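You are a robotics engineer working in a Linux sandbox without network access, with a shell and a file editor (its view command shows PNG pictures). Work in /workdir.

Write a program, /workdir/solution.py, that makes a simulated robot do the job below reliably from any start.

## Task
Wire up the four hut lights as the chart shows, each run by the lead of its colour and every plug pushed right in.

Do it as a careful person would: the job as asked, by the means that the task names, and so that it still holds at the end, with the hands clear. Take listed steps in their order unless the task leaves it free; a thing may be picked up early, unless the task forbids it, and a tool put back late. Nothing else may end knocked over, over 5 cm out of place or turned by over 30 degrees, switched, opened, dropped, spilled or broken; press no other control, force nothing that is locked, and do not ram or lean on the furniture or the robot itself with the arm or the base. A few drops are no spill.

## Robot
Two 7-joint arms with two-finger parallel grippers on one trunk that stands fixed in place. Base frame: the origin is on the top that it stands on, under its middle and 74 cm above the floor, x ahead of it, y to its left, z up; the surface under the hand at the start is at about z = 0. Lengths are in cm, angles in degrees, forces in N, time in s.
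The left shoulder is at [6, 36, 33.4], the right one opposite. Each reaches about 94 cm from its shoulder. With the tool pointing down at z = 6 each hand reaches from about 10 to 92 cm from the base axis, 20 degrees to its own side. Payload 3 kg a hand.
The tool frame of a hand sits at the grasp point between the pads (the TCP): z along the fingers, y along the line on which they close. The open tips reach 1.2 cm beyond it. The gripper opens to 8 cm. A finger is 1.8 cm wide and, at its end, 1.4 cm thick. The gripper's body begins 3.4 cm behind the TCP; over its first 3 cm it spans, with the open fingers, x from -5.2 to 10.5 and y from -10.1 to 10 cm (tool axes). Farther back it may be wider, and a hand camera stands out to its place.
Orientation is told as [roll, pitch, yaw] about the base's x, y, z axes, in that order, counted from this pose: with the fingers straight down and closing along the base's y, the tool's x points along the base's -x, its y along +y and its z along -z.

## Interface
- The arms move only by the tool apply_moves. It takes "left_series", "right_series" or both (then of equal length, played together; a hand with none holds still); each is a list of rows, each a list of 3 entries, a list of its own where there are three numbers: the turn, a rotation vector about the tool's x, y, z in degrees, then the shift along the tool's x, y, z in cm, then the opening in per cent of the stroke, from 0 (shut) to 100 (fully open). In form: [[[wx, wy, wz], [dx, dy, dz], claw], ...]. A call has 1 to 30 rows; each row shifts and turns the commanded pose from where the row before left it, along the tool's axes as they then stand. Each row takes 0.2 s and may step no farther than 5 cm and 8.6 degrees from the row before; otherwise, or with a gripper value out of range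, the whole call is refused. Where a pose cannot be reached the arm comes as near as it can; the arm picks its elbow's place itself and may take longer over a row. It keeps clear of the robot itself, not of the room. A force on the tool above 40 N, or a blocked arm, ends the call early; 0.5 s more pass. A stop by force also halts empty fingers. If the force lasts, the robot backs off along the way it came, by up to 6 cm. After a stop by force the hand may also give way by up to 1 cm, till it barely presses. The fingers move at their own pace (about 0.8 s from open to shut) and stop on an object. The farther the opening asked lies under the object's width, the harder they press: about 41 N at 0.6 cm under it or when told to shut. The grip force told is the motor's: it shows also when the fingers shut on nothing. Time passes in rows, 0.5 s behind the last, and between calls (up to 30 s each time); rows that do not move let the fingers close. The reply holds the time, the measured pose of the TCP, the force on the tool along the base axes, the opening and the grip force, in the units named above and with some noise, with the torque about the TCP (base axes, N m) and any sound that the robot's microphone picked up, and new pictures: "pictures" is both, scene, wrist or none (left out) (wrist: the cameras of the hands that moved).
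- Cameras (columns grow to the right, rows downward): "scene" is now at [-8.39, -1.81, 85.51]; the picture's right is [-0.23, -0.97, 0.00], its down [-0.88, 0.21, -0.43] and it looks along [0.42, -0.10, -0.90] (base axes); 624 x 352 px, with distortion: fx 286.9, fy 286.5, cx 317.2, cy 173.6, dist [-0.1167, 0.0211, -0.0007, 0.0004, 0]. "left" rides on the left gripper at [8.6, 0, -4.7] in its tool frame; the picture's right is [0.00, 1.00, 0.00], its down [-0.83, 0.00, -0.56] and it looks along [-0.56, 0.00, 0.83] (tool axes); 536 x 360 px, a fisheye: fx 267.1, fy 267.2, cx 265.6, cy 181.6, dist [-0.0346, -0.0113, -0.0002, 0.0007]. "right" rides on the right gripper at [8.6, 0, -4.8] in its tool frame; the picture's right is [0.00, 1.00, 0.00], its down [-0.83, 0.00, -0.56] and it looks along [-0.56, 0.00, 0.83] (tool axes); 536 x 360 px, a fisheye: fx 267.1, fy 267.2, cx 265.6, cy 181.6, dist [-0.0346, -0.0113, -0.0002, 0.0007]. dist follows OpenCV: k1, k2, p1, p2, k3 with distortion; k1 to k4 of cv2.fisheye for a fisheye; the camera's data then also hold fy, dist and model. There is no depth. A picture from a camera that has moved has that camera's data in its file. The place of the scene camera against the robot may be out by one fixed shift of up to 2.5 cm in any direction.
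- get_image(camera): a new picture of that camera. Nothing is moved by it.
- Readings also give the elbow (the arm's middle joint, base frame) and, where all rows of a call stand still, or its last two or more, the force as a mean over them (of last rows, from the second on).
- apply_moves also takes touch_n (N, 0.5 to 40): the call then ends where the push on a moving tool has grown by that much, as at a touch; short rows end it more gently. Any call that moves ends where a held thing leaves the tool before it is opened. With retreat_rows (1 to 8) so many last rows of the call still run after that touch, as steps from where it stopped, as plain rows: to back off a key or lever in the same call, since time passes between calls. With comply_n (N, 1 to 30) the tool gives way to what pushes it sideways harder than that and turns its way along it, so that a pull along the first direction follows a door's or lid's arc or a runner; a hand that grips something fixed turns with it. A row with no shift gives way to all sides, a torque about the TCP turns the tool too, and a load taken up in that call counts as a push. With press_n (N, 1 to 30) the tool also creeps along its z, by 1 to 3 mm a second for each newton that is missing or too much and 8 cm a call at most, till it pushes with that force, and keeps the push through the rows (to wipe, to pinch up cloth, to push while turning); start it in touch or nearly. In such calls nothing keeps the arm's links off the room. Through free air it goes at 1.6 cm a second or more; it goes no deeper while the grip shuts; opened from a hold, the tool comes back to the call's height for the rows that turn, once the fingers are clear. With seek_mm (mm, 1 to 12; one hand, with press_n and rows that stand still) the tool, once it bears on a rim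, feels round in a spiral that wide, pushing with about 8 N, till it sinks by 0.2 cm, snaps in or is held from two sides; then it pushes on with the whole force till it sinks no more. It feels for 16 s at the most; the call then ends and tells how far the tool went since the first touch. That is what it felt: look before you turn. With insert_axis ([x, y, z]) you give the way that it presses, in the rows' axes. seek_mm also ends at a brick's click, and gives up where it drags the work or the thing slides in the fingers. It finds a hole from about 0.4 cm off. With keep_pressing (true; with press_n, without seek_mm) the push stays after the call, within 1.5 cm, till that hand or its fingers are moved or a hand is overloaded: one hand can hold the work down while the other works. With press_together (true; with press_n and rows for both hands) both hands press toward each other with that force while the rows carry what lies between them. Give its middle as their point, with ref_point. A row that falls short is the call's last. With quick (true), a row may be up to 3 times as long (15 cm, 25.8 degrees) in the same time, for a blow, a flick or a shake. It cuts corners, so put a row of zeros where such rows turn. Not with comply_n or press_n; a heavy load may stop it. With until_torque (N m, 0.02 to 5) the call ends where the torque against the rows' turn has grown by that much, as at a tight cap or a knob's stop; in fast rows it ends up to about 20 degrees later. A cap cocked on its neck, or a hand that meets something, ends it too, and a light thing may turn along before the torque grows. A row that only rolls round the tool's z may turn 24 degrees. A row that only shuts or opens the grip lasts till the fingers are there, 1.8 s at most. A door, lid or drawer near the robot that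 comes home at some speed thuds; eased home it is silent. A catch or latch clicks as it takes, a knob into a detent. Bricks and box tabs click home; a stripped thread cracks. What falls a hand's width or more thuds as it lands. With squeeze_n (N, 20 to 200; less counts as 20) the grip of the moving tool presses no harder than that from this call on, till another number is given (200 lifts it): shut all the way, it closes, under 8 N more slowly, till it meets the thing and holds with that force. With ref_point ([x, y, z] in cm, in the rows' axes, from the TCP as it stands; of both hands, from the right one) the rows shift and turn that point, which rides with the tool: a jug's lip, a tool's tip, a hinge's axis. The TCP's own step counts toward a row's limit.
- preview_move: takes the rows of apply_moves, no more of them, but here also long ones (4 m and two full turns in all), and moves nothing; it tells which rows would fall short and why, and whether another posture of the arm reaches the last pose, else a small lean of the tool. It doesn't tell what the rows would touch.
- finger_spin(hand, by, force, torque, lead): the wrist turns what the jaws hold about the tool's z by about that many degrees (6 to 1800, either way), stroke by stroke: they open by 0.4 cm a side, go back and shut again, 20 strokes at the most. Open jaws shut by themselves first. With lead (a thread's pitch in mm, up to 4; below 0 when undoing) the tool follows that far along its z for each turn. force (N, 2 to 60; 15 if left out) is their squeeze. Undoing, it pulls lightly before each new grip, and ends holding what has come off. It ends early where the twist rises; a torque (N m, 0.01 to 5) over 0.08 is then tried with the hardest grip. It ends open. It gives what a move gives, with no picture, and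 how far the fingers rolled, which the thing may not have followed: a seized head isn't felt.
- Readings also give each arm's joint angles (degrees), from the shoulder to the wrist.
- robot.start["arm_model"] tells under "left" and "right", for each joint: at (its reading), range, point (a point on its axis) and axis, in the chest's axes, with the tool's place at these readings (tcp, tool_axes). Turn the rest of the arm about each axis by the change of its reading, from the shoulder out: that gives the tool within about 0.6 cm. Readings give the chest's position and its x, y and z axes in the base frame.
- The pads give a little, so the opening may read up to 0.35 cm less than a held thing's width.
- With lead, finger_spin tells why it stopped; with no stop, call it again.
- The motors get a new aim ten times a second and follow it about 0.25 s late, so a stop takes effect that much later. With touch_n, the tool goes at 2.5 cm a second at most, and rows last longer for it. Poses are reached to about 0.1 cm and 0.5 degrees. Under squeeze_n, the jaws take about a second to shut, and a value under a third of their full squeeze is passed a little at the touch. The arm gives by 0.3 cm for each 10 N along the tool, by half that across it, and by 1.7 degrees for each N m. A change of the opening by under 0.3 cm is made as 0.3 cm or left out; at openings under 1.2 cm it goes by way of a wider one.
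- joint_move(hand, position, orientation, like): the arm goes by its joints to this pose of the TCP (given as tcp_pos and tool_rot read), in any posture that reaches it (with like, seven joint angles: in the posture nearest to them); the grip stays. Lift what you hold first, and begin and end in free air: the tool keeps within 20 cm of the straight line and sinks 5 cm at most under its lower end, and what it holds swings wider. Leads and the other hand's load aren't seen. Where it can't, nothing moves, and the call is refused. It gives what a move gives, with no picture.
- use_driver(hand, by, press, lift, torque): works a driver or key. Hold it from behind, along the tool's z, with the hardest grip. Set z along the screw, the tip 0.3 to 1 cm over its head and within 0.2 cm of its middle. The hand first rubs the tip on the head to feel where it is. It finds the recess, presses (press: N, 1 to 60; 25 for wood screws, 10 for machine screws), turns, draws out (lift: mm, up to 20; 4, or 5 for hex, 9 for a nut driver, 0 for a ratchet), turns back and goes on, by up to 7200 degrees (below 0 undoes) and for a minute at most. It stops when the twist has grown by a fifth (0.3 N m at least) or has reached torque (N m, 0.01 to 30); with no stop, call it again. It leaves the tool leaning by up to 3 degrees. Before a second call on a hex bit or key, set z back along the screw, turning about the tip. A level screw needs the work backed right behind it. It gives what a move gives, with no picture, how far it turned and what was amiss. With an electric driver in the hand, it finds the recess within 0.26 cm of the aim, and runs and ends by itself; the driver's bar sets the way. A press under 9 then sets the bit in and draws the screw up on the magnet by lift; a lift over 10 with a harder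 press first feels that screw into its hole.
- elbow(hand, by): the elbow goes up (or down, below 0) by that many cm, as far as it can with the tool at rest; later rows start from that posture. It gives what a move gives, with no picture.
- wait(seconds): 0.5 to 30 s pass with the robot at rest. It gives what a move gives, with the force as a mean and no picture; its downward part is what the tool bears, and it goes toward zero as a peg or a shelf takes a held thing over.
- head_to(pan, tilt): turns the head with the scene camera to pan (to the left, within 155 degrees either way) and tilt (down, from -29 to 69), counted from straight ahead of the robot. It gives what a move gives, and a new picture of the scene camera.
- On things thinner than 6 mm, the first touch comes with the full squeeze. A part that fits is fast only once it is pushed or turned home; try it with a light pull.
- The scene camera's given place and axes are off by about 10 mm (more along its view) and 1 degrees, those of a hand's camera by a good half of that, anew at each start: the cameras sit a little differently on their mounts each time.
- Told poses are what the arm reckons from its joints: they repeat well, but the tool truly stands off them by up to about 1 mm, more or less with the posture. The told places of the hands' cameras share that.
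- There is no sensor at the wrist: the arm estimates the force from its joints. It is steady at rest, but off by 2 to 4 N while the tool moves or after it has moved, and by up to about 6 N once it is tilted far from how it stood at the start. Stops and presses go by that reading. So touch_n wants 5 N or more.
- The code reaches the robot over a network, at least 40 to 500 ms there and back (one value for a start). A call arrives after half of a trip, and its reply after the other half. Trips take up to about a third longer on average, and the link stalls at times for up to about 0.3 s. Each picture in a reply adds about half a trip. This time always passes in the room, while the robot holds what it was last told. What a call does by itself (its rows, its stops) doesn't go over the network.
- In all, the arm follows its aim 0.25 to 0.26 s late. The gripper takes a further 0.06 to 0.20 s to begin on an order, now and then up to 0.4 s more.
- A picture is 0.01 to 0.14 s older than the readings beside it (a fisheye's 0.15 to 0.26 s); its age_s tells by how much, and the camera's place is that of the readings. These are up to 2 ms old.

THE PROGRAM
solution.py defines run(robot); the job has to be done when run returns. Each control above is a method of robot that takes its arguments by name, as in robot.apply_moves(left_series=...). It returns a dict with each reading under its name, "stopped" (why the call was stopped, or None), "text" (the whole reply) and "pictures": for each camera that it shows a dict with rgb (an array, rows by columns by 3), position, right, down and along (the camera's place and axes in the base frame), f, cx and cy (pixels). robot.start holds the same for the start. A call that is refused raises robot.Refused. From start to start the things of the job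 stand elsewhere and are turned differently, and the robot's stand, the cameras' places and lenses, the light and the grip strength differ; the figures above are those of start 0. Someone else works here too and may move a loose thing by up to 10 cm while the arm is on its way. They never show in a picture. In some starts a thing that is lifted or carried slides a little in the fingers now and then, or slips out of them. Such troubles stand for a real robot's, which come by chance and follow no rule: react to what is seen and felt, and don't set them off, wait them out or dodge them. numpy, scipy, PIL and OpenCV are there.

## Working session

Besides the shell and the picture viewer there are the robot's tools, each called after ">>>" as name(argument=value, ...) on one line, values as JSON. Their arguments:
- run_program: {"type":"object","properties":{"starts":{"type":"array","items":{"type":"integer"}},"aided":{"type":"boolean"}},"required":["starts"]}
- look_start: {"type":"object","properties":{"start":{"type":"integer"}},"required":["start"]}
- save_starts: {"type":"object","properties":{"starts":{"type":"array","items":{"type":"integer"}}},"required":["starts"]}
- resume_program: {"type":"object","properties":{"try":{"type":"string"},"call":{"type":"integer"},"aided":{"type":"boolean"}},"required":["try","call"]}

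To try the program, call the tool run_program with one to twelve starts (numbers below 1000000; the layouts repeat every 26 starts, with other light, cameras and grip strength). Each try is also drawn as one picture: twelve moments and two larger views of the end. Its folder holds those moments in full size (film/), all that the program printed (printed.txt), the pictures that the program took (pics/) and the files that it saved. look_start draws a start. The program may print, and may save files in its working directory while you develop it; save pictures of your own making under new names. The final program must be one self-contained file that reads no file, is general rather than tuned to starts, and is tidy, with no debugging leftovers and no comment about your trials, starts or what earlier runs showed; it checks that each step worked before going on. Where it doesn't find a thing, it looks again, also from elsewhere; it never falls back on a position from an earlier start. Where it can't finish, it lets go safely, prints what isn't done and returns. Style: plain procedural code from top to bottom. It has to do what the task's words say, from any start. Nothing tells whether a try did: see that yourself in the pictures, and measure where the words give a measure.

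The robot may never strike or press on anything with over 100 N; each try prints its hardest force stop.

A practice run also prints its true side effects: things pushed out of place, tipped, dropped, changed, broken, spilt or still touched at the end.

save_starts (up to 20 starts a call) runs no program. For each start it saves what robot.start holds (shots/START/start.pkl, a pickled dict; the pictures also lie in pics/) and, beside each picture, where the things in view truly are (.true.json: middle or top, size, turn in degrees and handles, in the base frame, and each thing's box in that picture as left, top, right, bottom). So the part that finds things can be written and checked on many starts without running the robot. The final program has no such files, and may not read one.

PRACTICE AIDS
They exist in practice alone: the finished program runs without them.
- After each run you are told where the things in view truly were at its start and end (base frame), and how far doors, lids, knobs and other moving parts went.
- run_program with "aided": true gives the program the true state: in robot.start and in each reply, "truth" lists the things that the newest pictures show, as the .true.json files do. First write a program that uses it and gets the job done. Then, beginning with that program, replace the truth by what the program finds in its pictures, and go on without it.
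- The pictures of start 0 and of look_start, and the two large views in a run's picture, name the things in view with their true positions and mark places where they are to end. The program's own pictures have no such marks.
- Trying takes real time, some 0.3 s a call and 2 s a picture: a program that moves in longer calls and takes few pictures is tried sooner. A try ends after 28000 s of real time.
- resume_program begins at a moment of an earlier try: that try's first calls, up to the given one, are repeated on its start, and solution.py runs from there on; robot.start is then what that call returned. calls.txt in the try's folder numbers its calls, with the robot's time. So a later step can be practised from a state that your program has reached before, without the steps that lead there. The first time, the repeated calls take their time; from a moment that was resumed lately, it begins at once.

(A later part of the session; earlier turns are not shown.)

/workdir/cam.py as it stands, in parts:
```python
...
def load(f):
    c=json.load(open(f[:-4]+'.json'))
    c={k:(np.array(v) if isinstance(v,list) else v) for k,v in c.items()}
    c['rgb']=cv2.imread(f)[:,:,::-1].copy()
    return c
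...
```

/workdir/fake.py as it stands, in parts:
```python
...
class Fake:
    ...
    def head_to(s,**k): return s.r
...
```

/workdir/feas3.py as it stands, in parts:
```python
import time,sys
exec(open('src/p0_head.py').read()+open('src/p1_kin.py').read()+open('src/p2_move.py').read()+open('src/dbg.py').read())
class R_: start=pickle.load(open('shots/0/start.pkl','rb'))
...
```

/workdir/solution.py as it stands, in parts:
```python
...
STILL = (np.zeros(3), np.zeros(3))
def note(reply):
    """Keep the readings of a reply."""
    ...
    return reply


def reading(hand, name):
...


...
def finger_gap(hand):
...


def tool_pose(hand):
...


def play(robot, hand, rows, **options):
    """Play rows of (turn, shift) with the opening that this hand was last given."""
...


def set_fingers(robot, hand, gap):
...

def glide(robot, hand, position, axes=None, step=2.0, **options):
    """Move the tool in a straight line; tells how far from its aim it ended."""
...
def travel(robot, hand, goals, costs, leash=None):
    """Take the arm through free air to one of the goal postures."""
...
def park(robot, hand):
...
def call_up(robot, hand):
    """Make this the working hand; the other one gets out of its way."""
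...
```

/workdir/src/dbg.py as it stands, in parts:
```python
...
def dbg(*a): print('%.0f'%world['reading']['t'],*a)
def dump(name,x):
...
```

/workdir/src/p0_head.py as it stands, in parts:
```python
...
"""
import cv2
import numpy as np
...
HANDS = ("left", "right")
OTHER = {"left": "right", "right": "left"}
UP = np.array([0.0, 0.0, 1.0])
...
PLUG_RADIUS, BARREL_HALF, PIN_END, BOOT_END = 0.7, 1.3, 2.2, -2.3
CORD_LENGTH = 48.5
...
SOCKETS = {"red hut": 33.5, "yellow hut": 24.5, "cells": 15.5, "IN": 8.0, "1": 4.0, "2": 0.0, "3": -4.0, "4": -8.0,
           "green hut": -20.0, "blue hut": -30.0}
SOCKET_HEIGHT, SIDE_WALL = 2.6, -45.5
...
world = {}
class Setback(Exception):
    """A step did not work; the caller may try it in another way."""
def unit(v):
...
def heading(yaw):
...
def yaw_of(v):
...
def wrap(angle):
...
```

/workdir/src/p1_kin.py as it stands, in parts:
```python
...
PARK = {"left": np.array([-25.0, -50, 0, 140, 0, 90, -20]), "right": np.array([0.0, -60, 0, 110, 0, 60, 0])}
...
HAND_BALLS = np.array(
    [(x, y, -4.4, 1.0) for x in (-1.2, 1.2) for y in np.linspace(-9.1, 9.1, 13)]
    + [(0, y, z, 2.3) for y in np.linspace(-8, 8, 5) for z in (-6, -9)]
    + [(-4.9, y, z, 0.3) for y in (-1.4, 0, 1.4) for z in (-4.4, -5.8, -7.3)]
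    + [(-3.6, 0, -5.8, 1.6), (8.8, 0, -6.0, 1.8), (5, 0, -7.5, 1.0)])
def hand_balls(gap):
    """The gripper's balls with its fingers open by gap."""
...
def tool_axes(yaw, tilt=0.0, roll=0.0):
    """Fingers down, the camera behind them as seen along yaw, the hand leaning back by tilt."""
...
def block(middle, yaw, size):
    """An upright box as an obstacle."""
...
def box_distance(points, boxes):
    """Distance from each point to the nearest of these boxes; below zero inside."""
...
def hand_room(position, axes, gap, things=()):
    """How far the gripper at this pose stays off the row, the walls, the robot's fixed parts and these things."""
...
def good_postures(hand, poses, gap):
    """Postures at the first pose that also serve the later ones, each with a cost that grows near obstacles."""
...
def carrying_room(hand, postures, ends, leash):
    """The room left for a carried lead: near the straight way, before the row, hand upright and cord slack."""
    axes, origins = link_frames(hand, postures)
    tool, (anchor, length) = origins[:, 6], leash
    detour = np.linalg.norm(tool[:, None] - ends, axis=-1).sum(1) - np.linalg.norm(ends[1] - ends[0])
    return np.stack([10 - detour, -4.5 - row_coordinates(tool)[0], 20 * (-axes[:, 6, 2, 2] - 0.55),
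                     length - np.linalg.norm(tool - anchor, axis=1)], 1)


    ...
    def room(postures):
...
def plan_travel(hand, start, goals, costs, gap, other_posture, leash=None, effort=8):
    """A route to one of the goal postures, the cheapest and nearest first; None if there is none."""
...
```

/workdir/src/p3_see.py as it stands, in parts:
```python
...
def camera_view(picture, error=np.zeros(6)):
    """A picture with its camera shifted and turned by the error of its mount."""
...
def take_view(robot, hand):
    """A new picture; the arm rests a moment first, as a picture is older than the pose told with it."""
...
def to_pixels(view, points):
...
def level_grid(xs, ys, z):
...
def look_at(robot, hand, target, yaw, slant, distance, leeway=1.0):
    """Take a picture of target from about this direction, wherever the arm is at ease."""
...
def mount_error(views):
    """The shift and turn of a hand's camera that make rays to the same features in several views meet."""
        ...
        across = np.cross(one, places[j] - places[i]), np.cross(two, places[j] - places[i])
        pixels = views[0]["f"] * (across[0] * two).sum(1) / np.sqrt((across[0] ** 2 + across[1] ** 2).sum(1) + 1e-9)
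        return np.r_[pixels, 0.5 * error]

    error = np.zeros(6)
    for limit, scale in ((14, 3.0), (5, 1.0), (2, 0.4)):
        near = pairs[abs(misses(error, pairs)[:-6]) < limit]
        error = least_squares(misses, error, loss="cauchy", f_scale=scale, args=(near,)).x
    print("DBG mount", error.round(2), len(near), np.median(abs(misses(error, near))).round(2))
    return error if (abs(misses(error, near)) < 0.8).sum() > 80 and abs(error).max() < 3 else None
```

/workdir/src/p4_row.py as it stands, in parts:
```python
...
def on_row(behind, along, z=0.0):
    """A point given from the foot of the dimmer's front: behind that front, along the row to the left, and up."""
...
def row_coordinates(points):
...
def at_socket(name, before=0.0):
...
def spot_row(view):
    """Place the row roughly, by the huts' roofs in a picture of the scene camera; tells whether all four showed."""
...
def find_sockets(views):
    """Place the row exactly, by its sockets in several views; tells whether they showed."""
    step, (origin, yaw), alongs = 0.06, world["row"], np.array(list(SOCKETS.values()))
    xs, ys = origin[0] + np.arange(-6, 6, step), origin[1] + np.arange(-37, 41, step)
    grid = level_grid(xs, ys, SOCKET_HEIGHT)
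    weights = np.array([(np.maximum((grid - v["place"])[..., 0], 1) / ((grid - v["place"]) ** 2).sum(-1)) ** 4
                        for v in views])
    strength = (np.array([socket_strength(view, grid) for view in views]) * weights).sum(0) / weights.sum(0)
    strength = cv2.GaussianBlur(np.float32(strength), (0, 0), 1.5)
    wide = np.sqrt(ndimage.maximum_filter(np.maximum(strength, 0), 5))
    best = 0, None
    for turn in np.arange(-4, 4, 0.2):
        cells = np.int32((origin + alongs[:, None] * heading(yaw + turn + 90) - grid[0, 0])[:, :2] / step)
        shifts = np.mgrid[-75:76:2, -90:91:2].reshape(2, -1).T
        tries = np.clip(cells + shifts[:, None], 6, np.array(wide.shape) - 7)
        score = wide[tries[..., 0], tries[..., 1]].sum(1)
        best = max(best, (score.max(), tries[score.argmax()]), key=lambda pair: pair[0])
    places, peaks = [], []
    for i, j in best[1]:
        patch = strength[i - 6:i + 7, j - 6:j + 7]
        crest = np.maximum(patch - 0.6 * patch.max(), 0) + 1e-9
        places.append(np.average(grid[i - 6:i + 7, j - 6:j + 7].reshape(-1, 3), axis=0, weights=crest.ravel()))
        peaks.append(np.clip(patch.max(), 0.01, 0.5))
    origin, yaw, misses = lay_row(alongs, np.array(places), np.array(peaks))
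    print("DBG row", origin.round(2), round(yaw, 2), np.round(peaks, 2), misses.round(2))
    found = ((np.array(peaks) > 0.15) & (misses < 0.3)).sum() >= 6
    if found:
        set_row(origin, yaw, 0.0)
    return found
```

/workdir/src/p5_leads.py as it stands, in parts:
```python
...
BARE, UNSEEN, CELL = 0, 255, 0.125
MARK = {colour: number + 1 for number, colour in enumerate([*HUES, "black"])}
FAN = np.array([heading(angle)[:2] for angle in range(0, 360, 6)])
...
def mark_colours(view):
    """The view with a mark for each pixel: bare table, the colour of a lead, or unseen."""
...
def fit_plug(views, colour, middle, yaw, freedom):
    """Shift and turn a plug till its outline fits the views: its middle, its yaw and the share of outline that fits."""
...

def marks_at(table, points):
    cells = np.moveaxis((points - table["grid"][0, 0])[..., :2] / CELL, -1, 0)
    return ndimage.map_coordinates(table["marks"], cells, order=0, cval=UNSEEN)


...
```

View /workdir/v/a.png

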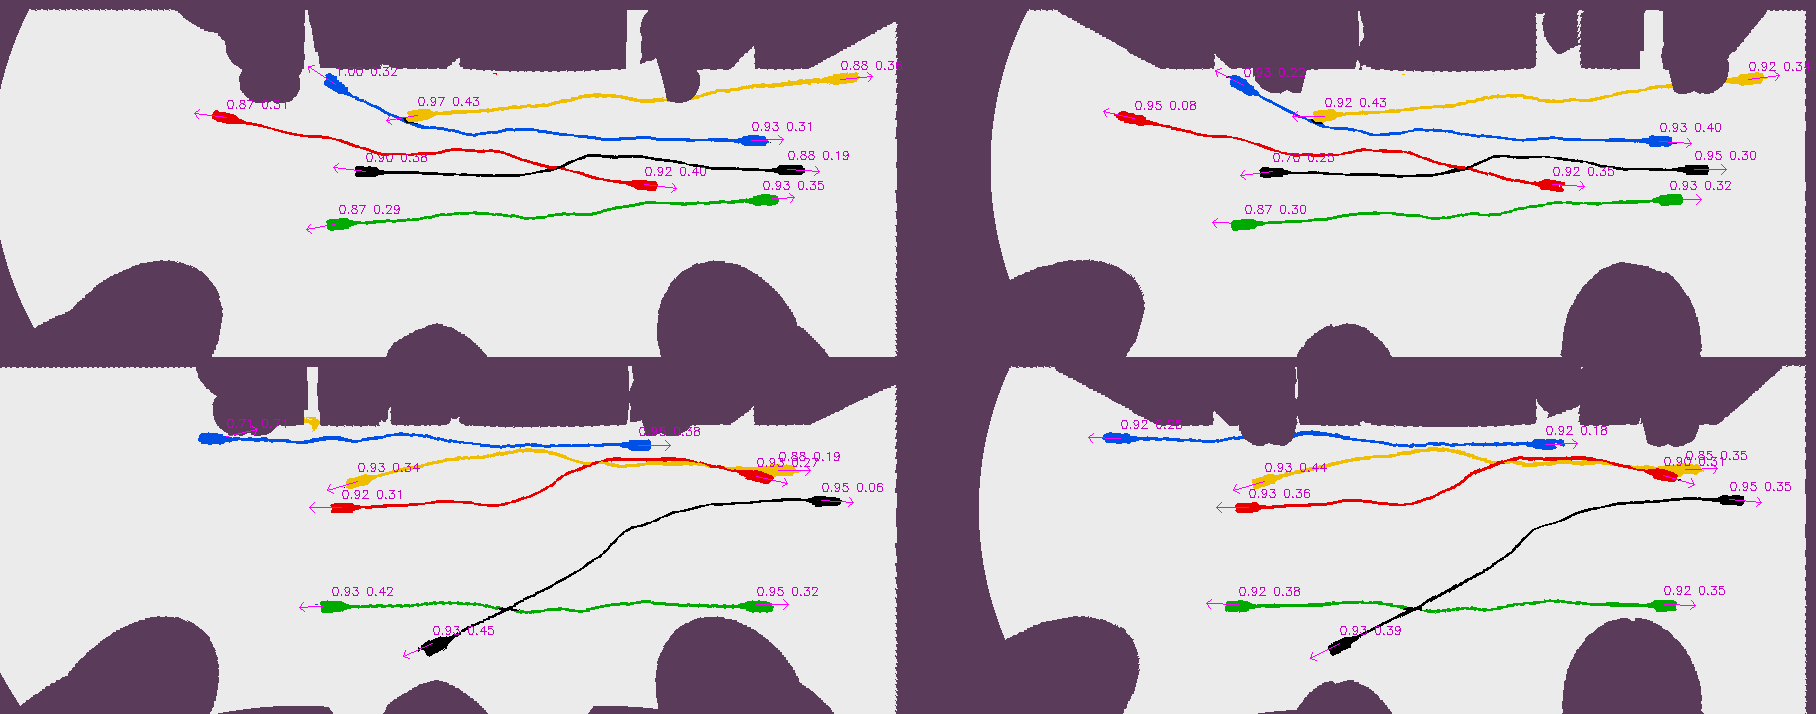

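```bash
cd /workdir && python - <<'EOF'
s=open('src/p5_leads.py').read()
a=s.index('def marks_at(')
s=s[:a]+'''def marks_in(view, points):
    return ndimage.map_coordinates(view["marks"], to_pixels(view, points)[:, ::-1].T, order=0, cval=UNSEEN)


def marks_on(table, points):
    cells = np.moveaxis((points - table["grid"][0, 0])[..., :2] / CELL, -1, 0)
    return ndimage.map_coordinates(table["marks"], cells, order=0, cval=UNSEEN)


def foreign(marks, colour):
    return (marks != BARE) & (marks != UNSEEN) & (marks != MARK[colour])


def patch(middle, yaw, along, across):
    """Points that fill a level rectangle, given by its ranges along yaw and across it."""
    steps = [np.linspace(low, high, int((high - low) / 0.15) + 1) for low, high in (along, across)]
    return middle + (steps[0][:, None, None] * heading(yaw) + steps[1][:, None] * heading(yaw + 90)).reshape(-1, 3)


def best_view(views, middle):
    """The view that shows a place from nearest, with least of it hidden."""
    around = patch(middle, 0, (-2, 2), (-2, 2))
    return min(views, key=lambda v: np.linalg.norm(v["place"] - middle) + 40 * (marks_in(v, around) == UNSEEN).mean())


def map_table(views):
    """The table from above, each place as the nearest view shows it, and the loose plugs on it."""
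    origin = world["row"][0]
    grid = level_grid(np.arange(3, origin[0] + 8, CELL), origin[1] + np.arange(SIDE_WALL, 68, CELL), 0.3)
    marks, nearest = np.full(grid.shape[:2], UNSEEN, np.uint8), np.full(grid.shape[:2], 52.0)
    for view in views:
        pixels = to_pixels(view, grid).astype(np.float32)
        shown = cv2.remap(view["marks"], pixels[..., 0], pixels[..., 1], cv2.INTER_NEAREST, borderValue=UNSEEN)
        distance = np.linalg.norm(grid - view["place"], axis=-1)
        better = (shown != UNSEEN) & (distance < nearest)
        marks[better], nearest[better] = shown[better], distance[better]
    table = {"grid": grid, "marks": marks, "views": views}
    table["plugs"] = [plug for colour in MARK for plug in find_plugs(table, colour)]
    return table


def plug_near(view, colour, middle):
    """The plug that best fits a blob in a view: its boot and cord tell which way its pin points."""
    def share(yaw, along, across):
        return (marks_in(view, patch(middle, yaw, along, across)) == MARK[colour]).mean()

    yaw = max(range(0, 180, 10), key=lambda yaw: share(yaw, (-2.1, 2.1), (-0.45, 0.45)))
    middle, yaw, fit = fit_plug([view], colour, middle, yaw, np.array([1, 1, 0, 30]))
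    tails = [share(yaw + turn, (-3.4, -1.9), (-0.6, 0.6)) for turn in (0, 180)]
    barrel = marks_in(view, patch(middle, yaw, (-1.1, 1.1), (-0.5, 0.5)))
    return {"colour": colour, "middle": middle, "yaw": wrap(yaw + 180 * np.argmax(tails)), "view": view,
            "fit": fit * (barrel != BARE).mean() * (barrel != UNSEEN).mean(), "tail": min(np.ptp(tails), 0.25),
            "covered": foreign(barrel, colour).mean()}


def find_plugs(table, colour):
    """The loose plugs of one lead: blobs much thicker than a cord."""
    thick = cv2.GaussianBlur(np.float32(table["marks"] == MARK[colour]), (0, 0), 0.4 / CELL)
    seated, found, plugs = seated_ends(colour), [], []
    while thick.max() > 0.65 and len(found) < 8:
        cell = np.unravel_index(thick.argmax(), thick.shape)
        blob = np.linalg.norm(table["grid"] - table["grid"][cell], axis=-1) < 1.8
        middle = table["grid"][blob & (thick > 0.6)].mean(0) * [1, 1, 0] + PLUG_RADIUS * UP
        thick[blob] = 0
        view = best_view(table["views"], middle)
        sights = [unit(place - view["place"]) for place in [middle] + [at_socket(name, 1.8) for name in seated]]
        if all(np.linalg.norm(sight - sights[0]) > 0.06 for sight in sights[1:]):
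            found.append(plug_near(view, colour, middle))
    for plug in sorted(found, key=lambda plug: -plug["fit"] - plug["tail"]):
        if plug["fit"] > 0.5 and all(box_distance(plug["middle"], plug_block(other)[None]) > 0.5 for other in plugs):
            plugs.append(plug)
    return plugs[:2 - len(seated)]


def plug_block(plug):
    return block(plug["middle"] - 0.2 * heading(plug["yaw"]), plug["yaw"], [4.0, 1.3, 1.4])


def seated_ends(colour):
    return [name for name in world["wiring"][colour] if name in world["seated"]]


def trace_cord(table, colour, ends):
    """Points on a lead's cord, the cord's direction at each, and the length of cord from each end to each point."""
    pixels = table["grid"][table["marks"] == MARK[colour]] * [1, 1, 0]
    points, yaws = [end * [1, 1, 0] for end in ends], [0.0] * len(ends)
    for i in np.unique(np.round(pixels / 1.2), axis=0, return_index=True)[1]:
        near = pixels[np.linalg.norm(pixels - pixels[i], axis=1) < 1.0]
        if len(near) > 20:
            spread, axes = np.linalg.eigh(np.cov(near[:, :2].T))
            if spread[1] > 6 * spread[0]:
                points.append(near.mean(0))
                yaws.append(yaw_of(axes[:, 1]))
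    points = np.array(points)
    hops = np.linalg.norm(points[:, None] - points, axis=-1) + 1e-3
    lengths = dijkstra(hops + 0.1 * np.maximum(hops - 2.5, 0) ** 2, indices=range(len(ends)))
    return points[len(ends):], np.array(yaws[len(ends):]), lengths[:, len(ends):]
'''
open('src/p5_leads.py','w').write(s)

s=open('src/p1_kin.py').read()
s=s.replace('''    tool, (anchor, length) = origins[:, 6], leash
''','''    tool, (anchor, length, held_end) = origins[:, 6], leash
''').replace("length - np.linalg.norm(tool - anchor, axis=1)]","length - np.linalg.norm(tool + axes[:, 6] @ held_end - anchor, axis=1)]")
open('src/p1_kin.py','w').write(s)
EOF
cat > src/p6_choose.py <<'EOF'


# ---------------------------------------------------------------- choosing what to do

GRIP_GAP, HOVER, GRIP_BEHIND = 2.4, 5.0, 0.75
PLUGGING_TILTS = 30, 12


def obstacles(table, but=None):
    """The plugs, seated and loose, as boxes."""
    seated = [block(at_socket(name, 2.3) - 1.3 * UP, world["row"][1], [4.6, 1.3, 4.0]) for name in world["seated"]]
    return seated + [plug_block(plug) for plug in table["plugs"] if plug is not but]


def lowest(axes, balls):
    return (balls[:, :3] @ axes[2] - balls[:, 3]).min()


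def grip_at(point, yaw, tilt, gap, tips, things, roll=0.0):
    """A grip with the finger tips this high above the table beside point; None where the hand has no room."""
    axes, balls = tool_axes(yaw, tilt, roll), hand_balls(gap)
    height = tips - lowest(axes, balls[len(HAND_BALLS):])
    position = point + axes[:, 2] * (height - point[2]) / axes[2, 2]
    poses = [(position - HOVER * axes[:, 2], axes), (position, axes)]
    if height + lowest(axes, HAND_BALLS) > 0.2 and all(hand_room(*pose, gap, things) > 0.3 for pose in poses[::-1]):
        return {"point": point, "yaw": yaw, "tilt": tilt, "gap": gap, "tips": tips, "poses": poses}
    return None


def plugging_grip(table, plug, tilt, things):
    """The grip on the back of a plug's barrel; the tips stay above any other cord that lies beside it."""
    beside = marks_on(table, patch(plug["middle"], plug["yaw"], (-1.8, 1.0), (-2.9, 2.9)))
    tips = 0.45 if foreign(beside, plug["colour"]).sum() > 3 else 0.15
    back = GRIP_BEHIND - (tips + 0.65) * np.tan(np.radians(tilt))
    return grip_at(plug["middle"] - back * heading(plug["yaw"]), plug["yaw"], tilt, GRIP_GAP, tips, things)


def socket_poses(name, axes, held):
    """Tool poses above and before a socket, right before it and in it, for a plug whose middle is at held."""
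    home, back = at_socket(name, BARREL_HALF) - axes @ held, -heading(world["row"][1])
    return [(home + 2.6 * back + 2.5 * UP, axes), (home + 1.4 * back, axes), (home, axes)]


def socket_postures(hand, name, tilt):
    """Postures from which a plug held at this tilt goes into a socket, and their costs."""
    if (hand, name, tilt) not in world["socket postures"]:
        held = tool_axes(0, tilt).T @ [GRIP_BEHIND, 0, -0.9]
        goals, costs = [np.zeros((0, 7))], [np.zeros(0)]
        for roll in (0, -8, 8, -16, 16, -24):
            poses = socket_poses(name, tool_axes(world["row"][1], tilt, roll), held)
            if hand_room(*poses[-1], GRIP_GAP) > -0.2:
                postures, cost = good_postures(hand, poses, GRIP_GAP)
                goals.append(postures)
                costs.append(cost + abs(roll) / 40)
        world["socket postures"][hand, name, tilt] = np.vstack(goals), np.concatenate(costs)
    return world["socket postures"][hand, name, tilt]


def free_sockets(colour):
    return [name for name in world["wiring"][colour] if name not in world["seated"]]


def leash_of(colour, held_end, used=0.0):
    """Where the lead is fast, how much cord is free from there, and where that cord ends in the tool's frame."""
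    for name in seated_ends(colour):
        return at_socket(name, BARREL_HALF - BOOT_END), CORD_LENGTH - 2.5 - used, held_end
    return np.zeros(3), 1000.0, held_end


def failures(*tags, near=None):
    """How often a step with these tags has gone wrong, at this place if one is given."""
    return sum(set(tags) <= failed and (near is None or np.linalg.norm((near - place)[:2]) < 2.0)
               for failed, place in world["failures"])


def ways_to_plug(table, plug):
    """Ways to pick a plug up as it lies and put it into a socket of its lead, the best first."""
    colour, things, ways = plug["colour"], obstacles(table, plug), []
    mates = [other["middle"] for other in table["plugs"] if other["colour"] == colour and other is not plug]
    for tilt in PLUGGING_TILTS:
        grip = plugging_grip(table, plug, tilt, things)
        for hand in HANDS if grip else ():
            sockets = [name for name in free_sockets(colour) if len(socket_postures(hand, name, tilt)[0])]
            postures, costs = good_postures(hand, grip["poses"], GRIP_GAP) if sockets else ((), ())
            for name in sockets if len(postures) else ():
                side = SOCKETS[name] - np.mean([SOCKETS[end] for end in world["wiring"][colour]])
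                crossed = any(side * (plug["middle"] - mate)[1] < 0 for mate in mates)
                cost = (costs.min() + socket_postures(hand, name, tilt)[1].min() + 0.4 * crossed
                        + 0.3 * (hand != world["hands"][0]) + 0.3 * (grip["tips"] > 0.3) + 12 * plug["covered"]
                        + 0.5 * failures(name, hand, tilt) + 0.8 * failures(colour, "plug in", near=plug["middle"]))
                ways.append({"cost": cost, "plug": plug, "hand": hand, "grip": grip, "socket": name,
                             "starts": (postures, costs), "goals": socket_postures(hand, name, tilt),
                             "tags": {colour, "plug in", name, hand, tilt}, "widths": (1.0, 1.5),
                             "leash": leash_of(colour, tool_axes(0, tilt).T @ [BOOT_END + GRIP_BEHIND, 0, -0.9])})
    return sorted(ways, key=lambda way: way["cost"])


def towing_grips(table, plug):
    """Grips on a plug, or on its cord, by which it can be drawn to a better place; the surest first."""
    colour, grips, things = plug["colour"], [], obstacles(table, plug)
    for turn, gap in ((0, 2.4), (25, 3.4), (-25, 3.4), (50, 4.4), (-50, 4.4), (90, 5.8)) if plug["fit"] else ():
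        for yaw in plug["yaw"] + turn + np.array([0, 180]):
            for tilt in (10, 30, -10):
                grip = grip_at(plug["middle"], yaw, tilt, gap, 0.42, things)
                if grip:
                    cost = abs(turn) / 60 + 0.1 * (tilt != 10) + 12 * plug["covered"]
                    grips.append(dict(grip, cost=cost, trail=0.0, widths=(0.9, 4.8), part="plug"))
    points, yaws, (lengths,) = trace_cord(table, colour, [plug["middle"]])
    for point, along, length in zip(points[::2], yaws[::2], lengths[::2]):
        for turn, gap in ((0, 1.6), (30, 2.6), (-30, 2.6), (50, 3.8), (-50, 3.8)) if 4.5 < length < 30 else ():
            under = marks_on(table, patch(point, along + turn, (-1.0, 1.0), (-gap / 2 - 1.6, gap / 2 + 1.6)))
            if foreign(under, colour).sum() < 3 and (under == MARK[colour]).mean() < 0.2:
                for yaw in along + turn + np.array([0, 180]):
                    for tilt in (0, 20, -15):
                        grip = grip_at(point, yaw, tilt, gap, 0.0, things + [plug_block(plug)])
                        if grip:
                            cost = 0.6 + length / 15 + abs(turn) / 80 + abs(tilt) / 100
                            grips.append(dict(grip, cost=cost, trail=length, widths=(0.05, 0.6), part="cord"))
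    for grip in grips:
        grip["cost"] += 0.7 * failures(colour, grip["part"], near=grip["point"]) + 0.3 * failures(colour, grip["part"])
    return sorted(grips, key=lambda grip: grip["cost"])


def landings(table, plug, grip):
    """Places to draw a grip to, each with the hand's yaw there and the plug as it would then lie; the best first."""
    spots = np.array([on_row(-back, along, grip["point"][2]) for back in np.arange(12, 27, 2.0)
                      for along in np.arange(-24, 41, 3.0)])
    anchor, length, _ = leash_of(plug["colour"], None, grip["trail"])
    spots = spots[np.linalg.norm(spots - anchor, axis=1) < length - 2]
    options = []
    if grip["trail"]:
        middles = np.tile(plug["middle"], (len(spots), 1))
        for share in np.linspace(0, 1, 20):
            pull = (grip["point"] + share * (spots - grip["point"]) - middles) * [1, 1, 0]
            middles += unit(pull) * np.maximum(np.linalg.norm(pull, axis=1, keepdims=True) - grip["trail"] + 0.5, 0)
        for spot, middle in zip(spots, middles):
            yaw = yaw_of(middle - spot)
            if np.linalg.norm(middle - plug["middle"]) > 4:
                options.append((spot, grip["yaw"] + wrap(2 * (yaw - grip["yaw"])) / 4, middle, yaw))
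    else:
        in_hand = grip["yaw"] + 180 * (abs(wrap(plug["yaw"] - grip["yaw"])) > 90)
        options = [(spot, grip["yaw"] + wrap(yaw - in_hand), spot, yaw) for spot in spots
                   for yaw in (90, -90, 125, -125, 55, -55, 180)]
    others = np.array([other["middle"] for other in table["plugs"] if other is not plug] + [[0, 0, 0]])
    around, rated = np.vstack([np.c_[FAN, 0 * FAN[:, 0]] * radius for radius in np.arange(0.3, 3, 0.3)]), []
    for spot, hand_yaw, middle, yaw in options:
        behind, along = row_coordinates(middle)
        if -22 < behind < -11.5:
            cost = (4 * foreign(marks_on(table, middle + around), plug["colour"]).mean()
                    + max(0, 1 - np.linalg.norm(others - middle, axis=1).min() / 8) + abs(behind + 14) / 20
                    + max(0, abs(along - 10) - 20) / 25 + np.linalg.norm(spot - grip["point"]) / 60
                    + abs(wrap(yaw - plug["yaw"])) / 200 + failures(plug["colour"], near=middle))
            rated.append((cost, spot, hand_yaw, dict(plug, middle=middle, yaw=yaw, covered=0)))
    return sorted(rated, key=lambda option: option[0])


def ways_to_tow(table, plug):
    """Ways to draw a plug to a place where it can be picked up for its socket, the best first."""
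    colour, things, pickable = plug["colour"], obstacles(table, plug), {}
    rest = dict(table, plugs=[other for other in table["plugs"] if other is not plug])
    for grip in towing_grips(table, plug):
        leash = leash_of(colour, np.zeros(3), grip["trail"])
        reach = [np.linalg.norm(position - leash[0]) for position, _ in grip["poses"]]
        for hand in world["hands"] if reach[0] < max(leash[1], reach[1] + 0.5) else ():
            starts = good_postures(hand, grip["poses"], grip["gap"])
            for _, spot, yaw, landed in landings(table, plug, grip)[:30] if len(starts[0]) else ():
                key = tuple(np.round([*landed["middle"] / 2, landed["yaw"] / 20]))
                if key not in pickable:
                    pickable[key] = any(way["starts"][1].min() < 1.0 for way in ways_to_plug(rest, landed))
                drop = pickable[key] and grip_at(spot, yaw, grip["tilt"], grip["gap"], grip["tips"] + 0.35, things)
                goals = drop and good_postures(hand, drop["poses"], grip["gap"])
                if goals and len(goals[0]):
                    yield {"cost": grip["cost"], "plug": plug, "hand": hand, "grip": grip, "socket": None, "drop": drop,
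                           "starts": starts, "goals": goals, "tags": {colour, grip["part"]}, "widths": grip["widths"],
                           "leash": leash, "landed": landed}
                    break


def with_route(way):
    """The way with one posture to start from, if the arm can carry the lead on from there; else None."""
    hand, (postures, costs) = way["hand"], way["starts"]
    apart = np.linalg.norm(postures[:, None] - way["goals"][0], axis=-1) / 250 + way["goals"][1]
    costs = costs + apart.min(1)
    for _ in range(3):
        start = postures[costs.argmin()]
        if plan_travel(hand, start, *way["goals"], 1.4, PARK[OTHER[hand]], way["leash"], effort=2):
            return dict(way, start=start)
        costs = costs + 9 * (abs(postures - start).max(1) < 40)
        if costs.min() > 9:
            break
    return None


def unseen_plug(table, colour):
    """A stand-in for a plug that no view shows: the far end of what shows of its cord."""
    known = [plug["middle"] for plug in table["plugs"] if plug["colour"] == colour]
    points, _, (lengths,) = trace_cord(table, colour, (known + [at_socket(name, 3.6) for name in seated_ends(colour)]
                                                       + [on_row(-15, 0)])[:1])
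    if not (lengths < 60).any():
        return []
    end = points[np.where(lengths < 60, lengths, 0).argmax()]
    return [{"colour": colour, "middle": end + PLUG_RADIUS * UP, "yaw": 0.0, "fit": 0, "covered": 0}]


def choose_step(table):
    """The next thing to do. A lead that is begun comes first, then the one that lies nearest to the row."""
    def urgency(colour):
        places = table["grid"][table["marks"] == MARK[colour]]
        nearness = row_coordinates(places)[0].mean() if len(places) else -99
        return nearness + 30 * len(seated_ends(colour)) + 8 * (colour == world["last lead"]) - 4 * failures(colour)

    for colour in sorted(filter(free_sockets, MARK), key=urgency, reverse=True):
        plugs = [plug for plug in table["plugs"] if plug["colour"] == colour]
        direct = sorted((way for plug in plugs for way in ways_to_plug(table, plug)), key=lambda way: way["cost"])
        if len(plugs) < len(free_sockets(colour)):
            plugs += unseen_plug(table, colour)
        plugs.sort(key=lambda plug: row_coordinates(plug["middle"])[0] + 10 * (not plug["fit"]))
        tows = heapq.merge(*(ways_to_tow(table, plug) for plug in plugs), key=lambda way: way["cost"])
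        ways = itertools.chain([way for way in direct if way["cost"] < 2.8], itertools.islice(tows, 12), direct)
        for way in filter(None, map(with_route, ways)):
            return way
    return None
EOF
cat > src/p7_act.py <<'EOF'


# ---------------------------------------------------------------- doing it

def holds(way):
    return way["widths"][0] < finger_gap(way["hand"]) < way["widths"][1]


def look_again(robot, way):
    """From above the grip, check that the lead still lies there; gives the plug's middle as both views show it."""
    plug, grip = way["plug"], way["grip"]
    view = mark_colours(take_view(robot, way["hand"]))
    dump("hover", (view, {k: v for k, v in plug.items() if k != "view"}))
    marks = marks_in(view, patch(grip["point"], grip["yaw"], (-0.6, 0.6), (-0.5, 0.5)))
    doubted = failures(plug["colour"], near=grip["point"])
    if (marks == MARK[plug["colour"]]).mean() < 0.1 and (marks == BARE).mean() > 0.5 and not doubted:
        raise Setback("it no longer lies there")
    if not way["socket"]:
        return plug["middle"]
    middle, yaw, fit = fit_plug([plug["view"], view], plug["colour"], plug["middle"], plug["yaw"], np.array([1, 1, 0.5, 30]))
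    dbg("hover fit", (middle - plug["middle"]).round(2), round(wrap(yaw - plug["yaw"])), round(fit, 2))
    if fit > 0.6 and np.linalg.norm(middle - plug["middle"]) < 0.8:
        return middle
    if not doubted:
        raise Setback("it does not lie as it did")
    return plug["middle"]


def pick_up(robot, way):
    """Grip the lead and lift it; gives the plug's middle and its axis in the tool's frame."""
    hand, grip = way["hand"], way["grip"]
    call_up(robot, hand)
    set_fingers(robot, hand, grip["gap"])
    travel(robot, hand, way["start"][None], np.zeros(1))
    middle = look_again(robot, way)
    (above, axes), (position, _) = grip["poses"]
    position = position + (middle - way["plug"]["middle"]) * [1, 1, 0] - 0.2 * UP * (grip["tips"] == 0)
    glide(robot, hand, position - 2.0 * axes[:, 2], axes, touch_n=10)
    short = glide(robot, hand, position, axes, step=0.7, touch_n=6)
    if short > 0.55:
        raise Setback(f"the fingers met something on their way down {short:.2f}")
    set_fingers(robot, hand, 0)
    position, now = tool_pose(hand)
    dbg("shut", finger_gap(hand), "short %.2f" % short, position, reading(hand, "contact_force"))
    if not holds(way):
        raise Setback("the fingers did not get it")
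    held = now.T @ (np.array([*middle[:2], max(middle[2], PLUG_RADIUS)]) - position) * [1, 0, 1]
    if glide(robot, hand, above, axes, touch_n=12) > 1.5 or not holds(way):
        raise Setback("it did not come up")
    return held, unit(now.T @ heading(grip["yaw"]) * [1, 0, 1])


def put_down(robot, hand, grip):
    """From above a grip's place, lower the lead, let go and rise again."""
    (above, axes), (position, _) = grip["poses"]
    glide(robot, hand, position, axes, touch_n=8)
    set_fingers(robot, hand, grip["gap"])
    glide(robot, hand, above, axes)


def push_home(robot, hand, name, held, axis):
    """Put the held plug into a socket, feeling for the hole; tells whether it snapped in."""
    inward, axes = heading(world["row"][1]), tool_pose(hand)[1]
    axes = Rotation.align_vectors([inward], [axes @ axis])[0].as_matrix() @ axes
    above, before, home = (position for position, _ in socket_poses(name, axes, held))
    for spiral, force in ((5, 24), (10, 30)):
        if glide(robot, hand, before, axes, step=1.2, touch_n=10) > 0.6:
            break
        reply = play(robot, hand, [STILL] * 3, press_n=force, seek_mm=spiral, insert_axis=axis.tolist())
        dbg("seek", name, (tool_pose(hand)[0] - home).round(2), finger_gap(hand), [l[-40:] for l in reply["text"].split("\n") if "heard" in l or "went" in l])
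        if "heard: snap" in reply["text"]:
            set_fingers(robot, hand, GRIP_GAP)
            glide(robot, hand, above, axes)
            return True
        glide(robot, hand, tool_pose(hand)[0] - 1.2 * inward, axes)
    glide(robot, hand, above, axes)
    return False


def do_step(robot, way):
    hand = way["hand"]
    held, axis = pick_up(robot, way)
    travel(robot, hand, *way["goals"], way["leash"])
    if not holds(way):
        raise Setback("it slipped out on the way")
    if not way["socket"]:
        put_down(robot, hand, way["drop"])
    elif push_home(robot, hand, way["socket"], held, axis):
        world["seated"].add(way["socket"])
    else:
        raise Setback("it did not go in")


def let_go(robot, way):
    """After a setback: put back what the hand holds, and leave it open and above the table."""
    hand, grip = way["hand"], way["grip"]
    if world["opening"][hand] == 0 and holds(way) and tool_pose(hand)[0][2] > 3.5:
        try:
            travel(robot, hand, way["start"][None], np.zeros(1), way["leash"])
            (above, axes), (position, _) = grip["poses"]
            put_down(robot, hand, dict(grip, poses=[(above, axes), (position + 0.35 * UP, axes)]))
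        except Setback:
            glide(robot, hand, tool_pose(hand)[0] * [1, 1, 0] + 2.2 * UP, touch_n=7)
    set_fingers(robot, hand, grip["gap"])
    position, axes = tool_pose(hand)
    if position[2] < 5.5:
        glide(robot, hand, position - (5.8 - position[2]) / -axes[2, 2] * axes[:, 2])


def look_down(robot, places):
    """Views from above these places, by the working hand as far as it gets there."""
    views = []
    while places:
        here = tool_pose(world["hands"][0])[0]
        place = places.pop(int(np.argmin([np.linalg.norm(place[:2] - here[:2]) for place in places])))
        for hand in world["hands"]:
            try:
                call_up(robot, hand)
                views.append(mark_colours(look_at(robot, hand, place * [1, 1, 0], 0, 0, place[2], leeway=2)))
                break
            except Setback as why:
                dbg("look", hand, why)
    return views


def survey(robot, turn):
    """Map the table. The places to look from differ from turn to turn."""
    shift = (0, 3, -3)[turn % 3]
    views = look_down(robot, [on_row(-11.5 - shift / 2, along + shift, 27) for along in (27, 1, -25)])
    for colour, names in world["wiring"].items():
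        for name in set(names) & world["seated"] if views else ():
            marks = marks_in(best_view(views, at_socket(name, 3)), patch(at_socket(name), world["row"][1], (-2.6, -1.4), (-0.5, 0.5)))
            if (marks == BARE).mean() > 0.6:
                dbg("came out", name)
                world["seated"].remove(name)
    return map_table(views)


def get_ready(robot):
    """Find the row, take both hands out from over the chart, and learn how their cameras sit."""
    found = spot_row(camera_view(robot.start["pictures"]["scene"]))
    for pan, tilt in ((0, 60), (-25, 55), (20, 55), (0, 45)):
        found = found or spot_row(camera_view(note(robot.head_to(pan=pan, tilt=tilt))["pictures"]["scene"]))
    if not found:
        raise Setback("the huts do not show")
    for hand in HANDS:
        set_fingers(robot, hand, GRIP_GAP)
        glide(robot, hand, np.maximum(tool_pose(hand)[0], [-99, -99, 32]), step=4)
        glide(robot, hand, np.minimum(tool_pose(hand)[0], [on_row(2, 0)[0], 99, 99]), step=4)
    views = {hand: [] for hand in HANDS}
    for hand, side in (("left", 1), ("right", -1)):
        call_up(robot, hand)
        for behind, along, yaw, slant, distance in ((-11, 24, 0, 0, 26), (0, 24, 0, 40, 24), (0, 14, 30, 50, 22), (0, 4, 0, 50, 22),
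                                                   (0, 0, -35, 40, 22), (2, 0, -70, 10, 22), (2, 0, 60, 10, 22)):
            try:
                views[hand].append(look_at(robot, hand, on_row(behind, side * along, 4), side * yaw, slant, distance))
            except Setback as why:
                dbg("look", hand, why)
        world["mount"][hand] = mount_error(views[hand])
        if world["mount"][hand] is None:
            raise Setback(f"the {hand} camera could not be calibrated")
    if not find_sockets([camera_view(view, world["mount"][hand]) for hand in HANDS for view in views[hand][1:5]]):
        raise Setback("the sockets do not show")


def run(robot):
    world.update({"reading": robot.start, "opening": {hand: 100.0 for hand in HANDS}, "hands": HANDS, "seated": set(),
                  "mount": {hand: np.zeros(6) for hand in HANDS}, "failures": [], "socket postures": {}, "last lead": None,
                  "wiring": {"black": ("cells", "IN"), "yellow": ("yellow hut", "1"), "blue": ("blue hut", "2"),
                             "red": ("red hut", "3"), "green": ("green hut", "4")}})
    get_ready(robot)
    idle = 0
    for turn in range(45):
        table = survey(robot, turn)
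        t0 = time.process_time()
        way = choose_step(table)
        save_turn(turn, table, way)
        if len(world["seated"]) == len(SOCKETS) or idle > 2:
            break
        idle = 0 if way else idle + 1
        if way:
            world["last lead"] = way["plug"]["colour"]
            dbg("TURN", turn, way["plug"]["colour"], way["plug"]["middle"][:2].round(1), round(way["plug"]["yaw"]), way["hand"], way["socket"] or (way["grip"]["part"], way["grip"]["point"][:2].round(1), round(wrap(way["grip"]["yaw"] - way["plug"]["yaw"])), "to", way["landed"]["middle"][:2].round(1), round(way["landed"]["yaw"])), "tilt", way["grip"]["tilt"], "tips", way["grip"]["tips"], "cost %.2f cpu %.1f" % (way["cost"], time.process_time() - t0))
            try:
                do_step(robot, way)
            except Setback as why:
                dbg("SETBACK", why)
                world["failures"].append((way["tags"], way["grip"]["point"]))
                let_go(robot, way)
    for hand in world["hands"]:
        park(robot, hand)
    print("seated", len(world["seated"]), "missing", set(SOCKETS) - world["seated"], "turns", turn, "failures", len(world["failures"]))
EOF
cat >> src/dbg.py <<'EOF'
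def slim(v): return {k:x for k,x in v.items()}
def save_turn(turn,table,way):
    pickle.dump({'views':table['views'],'world':{k:v for k,v in world.items() if k not in('reading','socket postures')},'reading':{k:v for k,v in world['reading'].items() if k!='pictures'},
      'way':way and {k:v for k,v in way.items() if k not in ('plug','landed')}},open(f'turn{turn:02d}.pkl','wb'))
    PAL=np.zeros((256,3),np.uint8);PAL[:]=(90,60,90);PAL[0]=(235,235,235);PAL[1]=(0,0,230);PAL[2]=(0,190,240);PAL[3]=(0,170,0);PAL[4]=(230,80,0);PAL[5]=(0,0,0)
    im=PAL[table['marks']][::-1,::-1].copy(); g=table['grid'][-1,-1]
    def px(p): return (int((g[1]-p[1])/CELL),int((g[0]-p[0])/CELL))
    for p in table['plugs']: cv2.arrowedLine(im,px(p['middle']),px(p['middle']+4*heading(p['yaw'])),(255,0,255),1,tipLength=.2)
    if way:
        G=way['grip']
        cv2.line(im,px(G['point']+3*heading(G['yaw']+90)),px(G['point']-3*heading(G['yaw']+90)),(255,255,0),2)
        cv2.line(im,px(G['point']),px(at_socket(way['socket']) if way['socket'] else way['drop']['point']),(160,160,0),1)
        if not way['socket']: cv2.circle(im,px(way['landed']['middle']),8,(160,160,0),1)
    im=im[40:-20,150:].copy()
    cv2.putText(im,str(turn),(4,22),0,.8,(0,255,255),2)
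    cv2.imwrite(f'turn{turn:02d}.png',im)
EOF
sed -i 's/^import cv2$/import heapq\nimport itertools\n\nimport cv2/' src/p0_head.py
sed -i 's/print("DBG mount"/dbg("mount"/; s/print("DBG row"/dbg("row"/' src/p3_see.py src/p4_row.py
sh mk.sh && cat > t8.py <<'EOF'
import sys,glob,os
exec(open('solution.py').read())
for d in sys.argv[1:]:
    s=int(d.split('start')[1]); S=pickle.load(open(f'/workdir/shots/{s}/start.pkl','rb'))
    world.update({"reading": S, "hands": HANDS, "seated": set(), "failures": [], "socket postures": {}, "last lead": None,
                  "wiring": {"black": ("cells", "IN"), "yellow": ("yellow hut", "1"), "blue": ("blue hut", "2"),
                             "red": ("red hut", "3"), "green": ("green hut", "4")}})
    spot_row(camera_view(S['pictures']['scene']))
    V=pickle.load(open('/workdir/'+d+'/views.pkl','rb'));W=[]
    for h,n,v,r in V:
        world['reading']=r
        W.append((h,n,camera_view(dict(v,tool=(*tool_pose(h),finger_gap(h))),pickle.load(open('/workdir/'+d+f'/e_{h}.pkl','rb')))))
    find_sockets([v for h,n,v in W if n[0]=='s' and n[1]!='p'])
    T=map_table([mark_colours(v) for h,n,v in W if n[:3]=='top'])
    for h in HANDS: print(h,{n:[ (lambda c:round(float(c.min()),2) if len(c) else None)(socket_postures(h,n,t)[1]) for t in PLUGGING_TILTS] for n in SOCKETS})
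    for p in T['plugs']:
        t=time.time();w=ways_to_plug(T,p)
        print(p['colour'],p['middle'][:2].round(1),round(p['yaw']),'fit %.2f tail %.2f cov %.2f'%(p['fit'],p['tail'],p['covered']),[(x['hand'],x['socket'],x['grip']['tilt'],round(float(x['cost']),1),bool(with_route(x))) for x in w[:3]],'%.1f'%(time.time()-t))
        if not w:
            t=time.time()
            for x in itertools.islice(ways_to_tow(T,p),3): print('     tow',x['hand'],x['grip']['part'],x['grip']['point'][:2].round(1),round(wrap(x['grip']['yaw']-p['yaw'])),x['grip']['tilt'],round(x['cost'],2),x['landed']['middle'][:2].round(1),round(x['landed']['yaw']),bool(with_route(x)),'%.1f'%(time.time()-t))
EOF
time python t8.py runs/012_start0 runs/012_start15
```

```text
90 row [ 39.5  -13.49   0.  ] -0.04 [0.29 0.5  0.38 0.5  0.5  0.5  0.5  0.5  0.21 0.1 ] [0.04 0.02 0.03 0.04 0.02 0.01 0.01 0.03 0.01 0.01]
left {'red hut': [0.16, None], 'yellow hut': [0.13, None], 'cells': [0.34, 0.44], 'IN': [0.45, 0.09], '1': [0.4, 0.04], '2': [0.37, 0.05], '3': [0.3, 0.11], '4': [0.28, 0.33], 'green hut': [0.4, None], 'blue hut': [0.97, None]}
right {'red hut': [0.35, None], 'yellow hut': [0.48, None], 'cells': [0.33, 0.43], 'IN': [0.24, 0.09], '1': [0.1, 0.05], '2': [0.04, 0.07], '3': [0.06, 0.11], '4': [0.14, 0.33], 'green hut': [0.74, None], 'blue hut': [0.71, None]}
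red [ 24.4 -26.2] -96 fit 0.92 tail 0.25 cov 0.00 [('left', '3', 12, 0.6, True), ('left', '3', 30, 0.7, True), ('right', '3', 12, 0.9, True)] 0.4
red [32.8 26.1] 81 fit 0.85 tail 0.25 cov 0.00 [] 0.0
     tow left plug [32.8 26.1] -180 30 0.1 [25.5 19.5] 90 True 0.6
     tow left plug [32.8 26.1] -155 10 0.42 [25.5 19.5] 90 True 0.9
     tow right plug [32.8 26.1] -155 10 0.42 [25.5 19.5] 90 True 1.0
yellow [33.   2.4] 91 fit 0.92 tail 0.25 cov 0.00 [('left', '1', 12, 1.0, True), ('right', '1', 12, 1.3, True)] 0.8
yellow [ 37.6 -50.6] -83 fit 0.92 tail 0.25 cov 0.00 [] 0.0
     tow left cord [ 35.7 -33.5] 39 20 2.34 [22.2 -5. ] -67 True 3.2
     tow right cord [ 35.7 -33.5] 39 20 2.34 [26.7 -8.6] -72 True 3.6
     tow left cord [ 35.7 -33.5] 59 20 2.59 [24.8 -2.6] -72 True 3.9
green [ 22.6 -40.8] -90 fit 0.93 tail 0.25 cov 0.00 [] 0.0
     tow right plug [ 22.6 -40.8] -130 10 0.83 [ 23.5 -16.5] -90 True 1.1
     tow right plug [ 22.6 -40.8] 50 -10 0.93 [ 23.5 -16.5] -90 True 1.2
     tow right plug [ 22.6 -40.8] -130 30 0.93 [ 21.5 -13.5] -90 True 1.8
green [19.6 12.2] 96 fit 0.92 tail 0.25 cov 0.00 [('left', '4', 30, 0.7, True), ('right', '4', 12, 0.8, True), ('right', '4', 30, 0.8, True)] 0.4
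blue [36.8 12.5] 57 fit 0.95 tail 0.25 cov 0.00 [] 0.0
     tow left cord [34.1  7.7] -25 0 1.34 [23.7  1.3] 33 True 0.4
     tow right cord [34.1  7.7] -25 0 1.34 [23.7  1.3] 33 True 0.5
     tow left cord [33.6  6.6] -24 0 1.42 [24.3 -0.5] 40 True 0.6
blue [ 29.9 -39.5] -89 fit 0.93 tail 0.25 cov 0.00 [] 0.0
     tow left plug [ 29.9 -39.5] 25 10 0.42 [ 23.5 -16.5] -90 True 0.3
     tow right plug [ 29.9 -39.5] 25 10 0.42 [ 23.5 -16.5] -90 True 0.4
     tow left plug [ 29.9 -39.5] -155 -10 0.52 [ 23.5 -16.5] -90 True 0.5
black [ 26.3 -44. ] -89 fit 0.95 tail 0.25 cov 0.00 [('right', 'IN', 12, 0.9, True), ('left', 'IN', 12, 0.9, True), ('right', 'IN', 30, 1.3, True)] 0.5
black [26.1  8.8] 97 fit 0.71 tail 0.25 cov 0.00 [('left', 'cells', 30, 0.8, True), ('left', 'cells', 12, 1.0, True), ('left', 'IN', 12, 1.0, True)] 0.4
78 row [ 39.57 -13.57   0.  ] 0.09 [0.3  0.5  0.5  0.5  0.5  0.5  0.5  0.5  0.14 0.12] [0.03 0.02 0.01 0.01 0.01 0.02 0.03 0.01 0.04 0.05]
left {'red hut': [0.15, None], 'yellow hut': [0.13, None], 'cells': [0.35, 0.44], 'IN': [0.44, 0.09], '1': [0.4, 0.04], '2': [0.37, 0.05], '3': [0.3, 0.11], '4': [0.28, 0.33], 'green hut': [0.39, None], 'blue hut': [0.94, None]}
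right {'red hut': [0.34, None], 'yellow hut': [0.47, None], 'cells': [0.33, 0.43], 'IN': [0.24, 0.09], '1': [0.09, 0.05], '2': [0.04, 0.07], '3': [0.06, 0.11], '4': [0.15, 0.33], 'green hut': [0.77, None], 'blue hut': [0.66, None]}
red [ 32.7 -40.2] -101 fit 0.92 tail 0.25 cov 0.00 [] 0.0
     tow left cord [ 32.  -15.1] 52 20 2.53 [ 27.6 -16.7] -71 True 0.8
     tow right cord [ 32.  -15.1] 52 20 2.53 [ 27.6 -16.7] -71 True 0.9
     tow left cord [ 32.  -15.1] 82 0 2.7 [ 28.1 -19.6] -70 True 1.0
red [28.7 11.6] 89 fit 0.92 tail 0.25 cov 0.00 [] 0.0
     tow left plug [28.7 11.6] 25 10 0.42 [25.5 16.4] 90 True 0.4
     tow right plug [28.7 11.6] 25 10 0.42 [25.5 16.4] 90 True 0.5
     tow left plug [28.7 11.6] -155 10 0.42 [25.5 16.4] 90 True 0.6
yellow [32.   9.6] 107 fit 0.95 tail 0.25 cov 0.00 [] 0.0
     tow left plug [32.   9.6] -155 30 0.52 [25.5  4.4] 90 True 0.4
     tow right plug [32.   9.6] -155 30 0.52 [25.5  4.4] 90 True 0.5
     tow left plug [32.   9.6] -130 10 0.83 [25.5  4.4] 90 True 0.8
yellow [ 33.5 -42.9] -88 fit 0.80 tail 0.25 cov 0.00 [] 0.0
     tow left plug [ 33.5 -42.9] 50 30 0.93 [ 25.6 -16.6] -90 True 0.5
green [16.5 13. ] 94 fit 0.93 tail 0.25 cov 0.00 [('right', '4', 12, 0.9, True), ('left', '4', 12, 1.1, True)] 0.2
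green [ 16.6 -40.1] -86 fit 0.92 tail 0.25 cov 0.00 [] 0.0
     tow right cord [ 16.7 -28.2] -10 20 1.6 [ 20.9 -24.1] -114 True 0.6
     tow right cord [ 16.6 -23.1] 177 0 1.74 [ 20.1 -23.3] -109 True 0.9
     tow right cord [ 16.6 -23.1] -3 0 1.74 [ 20.1 -23.3] -109 True 1.0
blue [ 36.4 -25.5] -90 fit 0.95 tail 0.25 cov 0.00 [] 0.0
     tow left plug [ 36.4 -25.5] 90 10 1.5 [ 25.6 -16.6] -90 True 0.3
     tow right plug [ 36.4 -25.5] 90 10 1.5 [ 25.6 -16.6] -90 True 0.5
     tow left plug [ 36.4 -25.5] 90 30 1.6 [ 25.6 -16.6] -90 True 0.6
blue [37.2 27.7] 84 fit 0.91 tail 0.25 cov 0.00 [] 0.0
     tow left plug [37.2 27.7] -130 10 0.83 [25.5 19.4] 90 True 0.4
     tow right plug [37.2 27.7] -130 10 0.83 [25.5 19.4] 90 True 0.7
     tow left plug [37.2 27.7] -130 30 0.93 [25.5 19.4] 90 True 0.8
black [ 29.6 -48.4] -95 fit 0.95 tail 0.25 cov 0.00 [] 0.0
     tow right plug [ 29.6 -48.4] 25 10 0.42 [ 25.6 -22.6] -90 True 0.5
     tow right plug [ 29.6 -48.4] -25 10 0.42 [ 25.6 -22.6] -90 True 0.6
     tow left plug [ 29.6 -48.4] 25 30 0.52 [ 25.6 -22.6] -90 True 0.8
black [11.7  0.3] 117 fit 0.93 tail 0.25 cov 0.00 [] 0.0
     tow left plug [11.7  0.3] 50 30 0.93 [25.5  1.4] 125 True 0.3
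     tow right plug [11.7  0.3] 50 30 0.93 [25.5  1.4] 125 True 0.4
     tow left cord [13.8 -4.3] 1 0 0.94 [ 24.8 -18.9] 127 True 0.6
real	0m50.784s
user	0m49.436s
sys	0m1.332s
```

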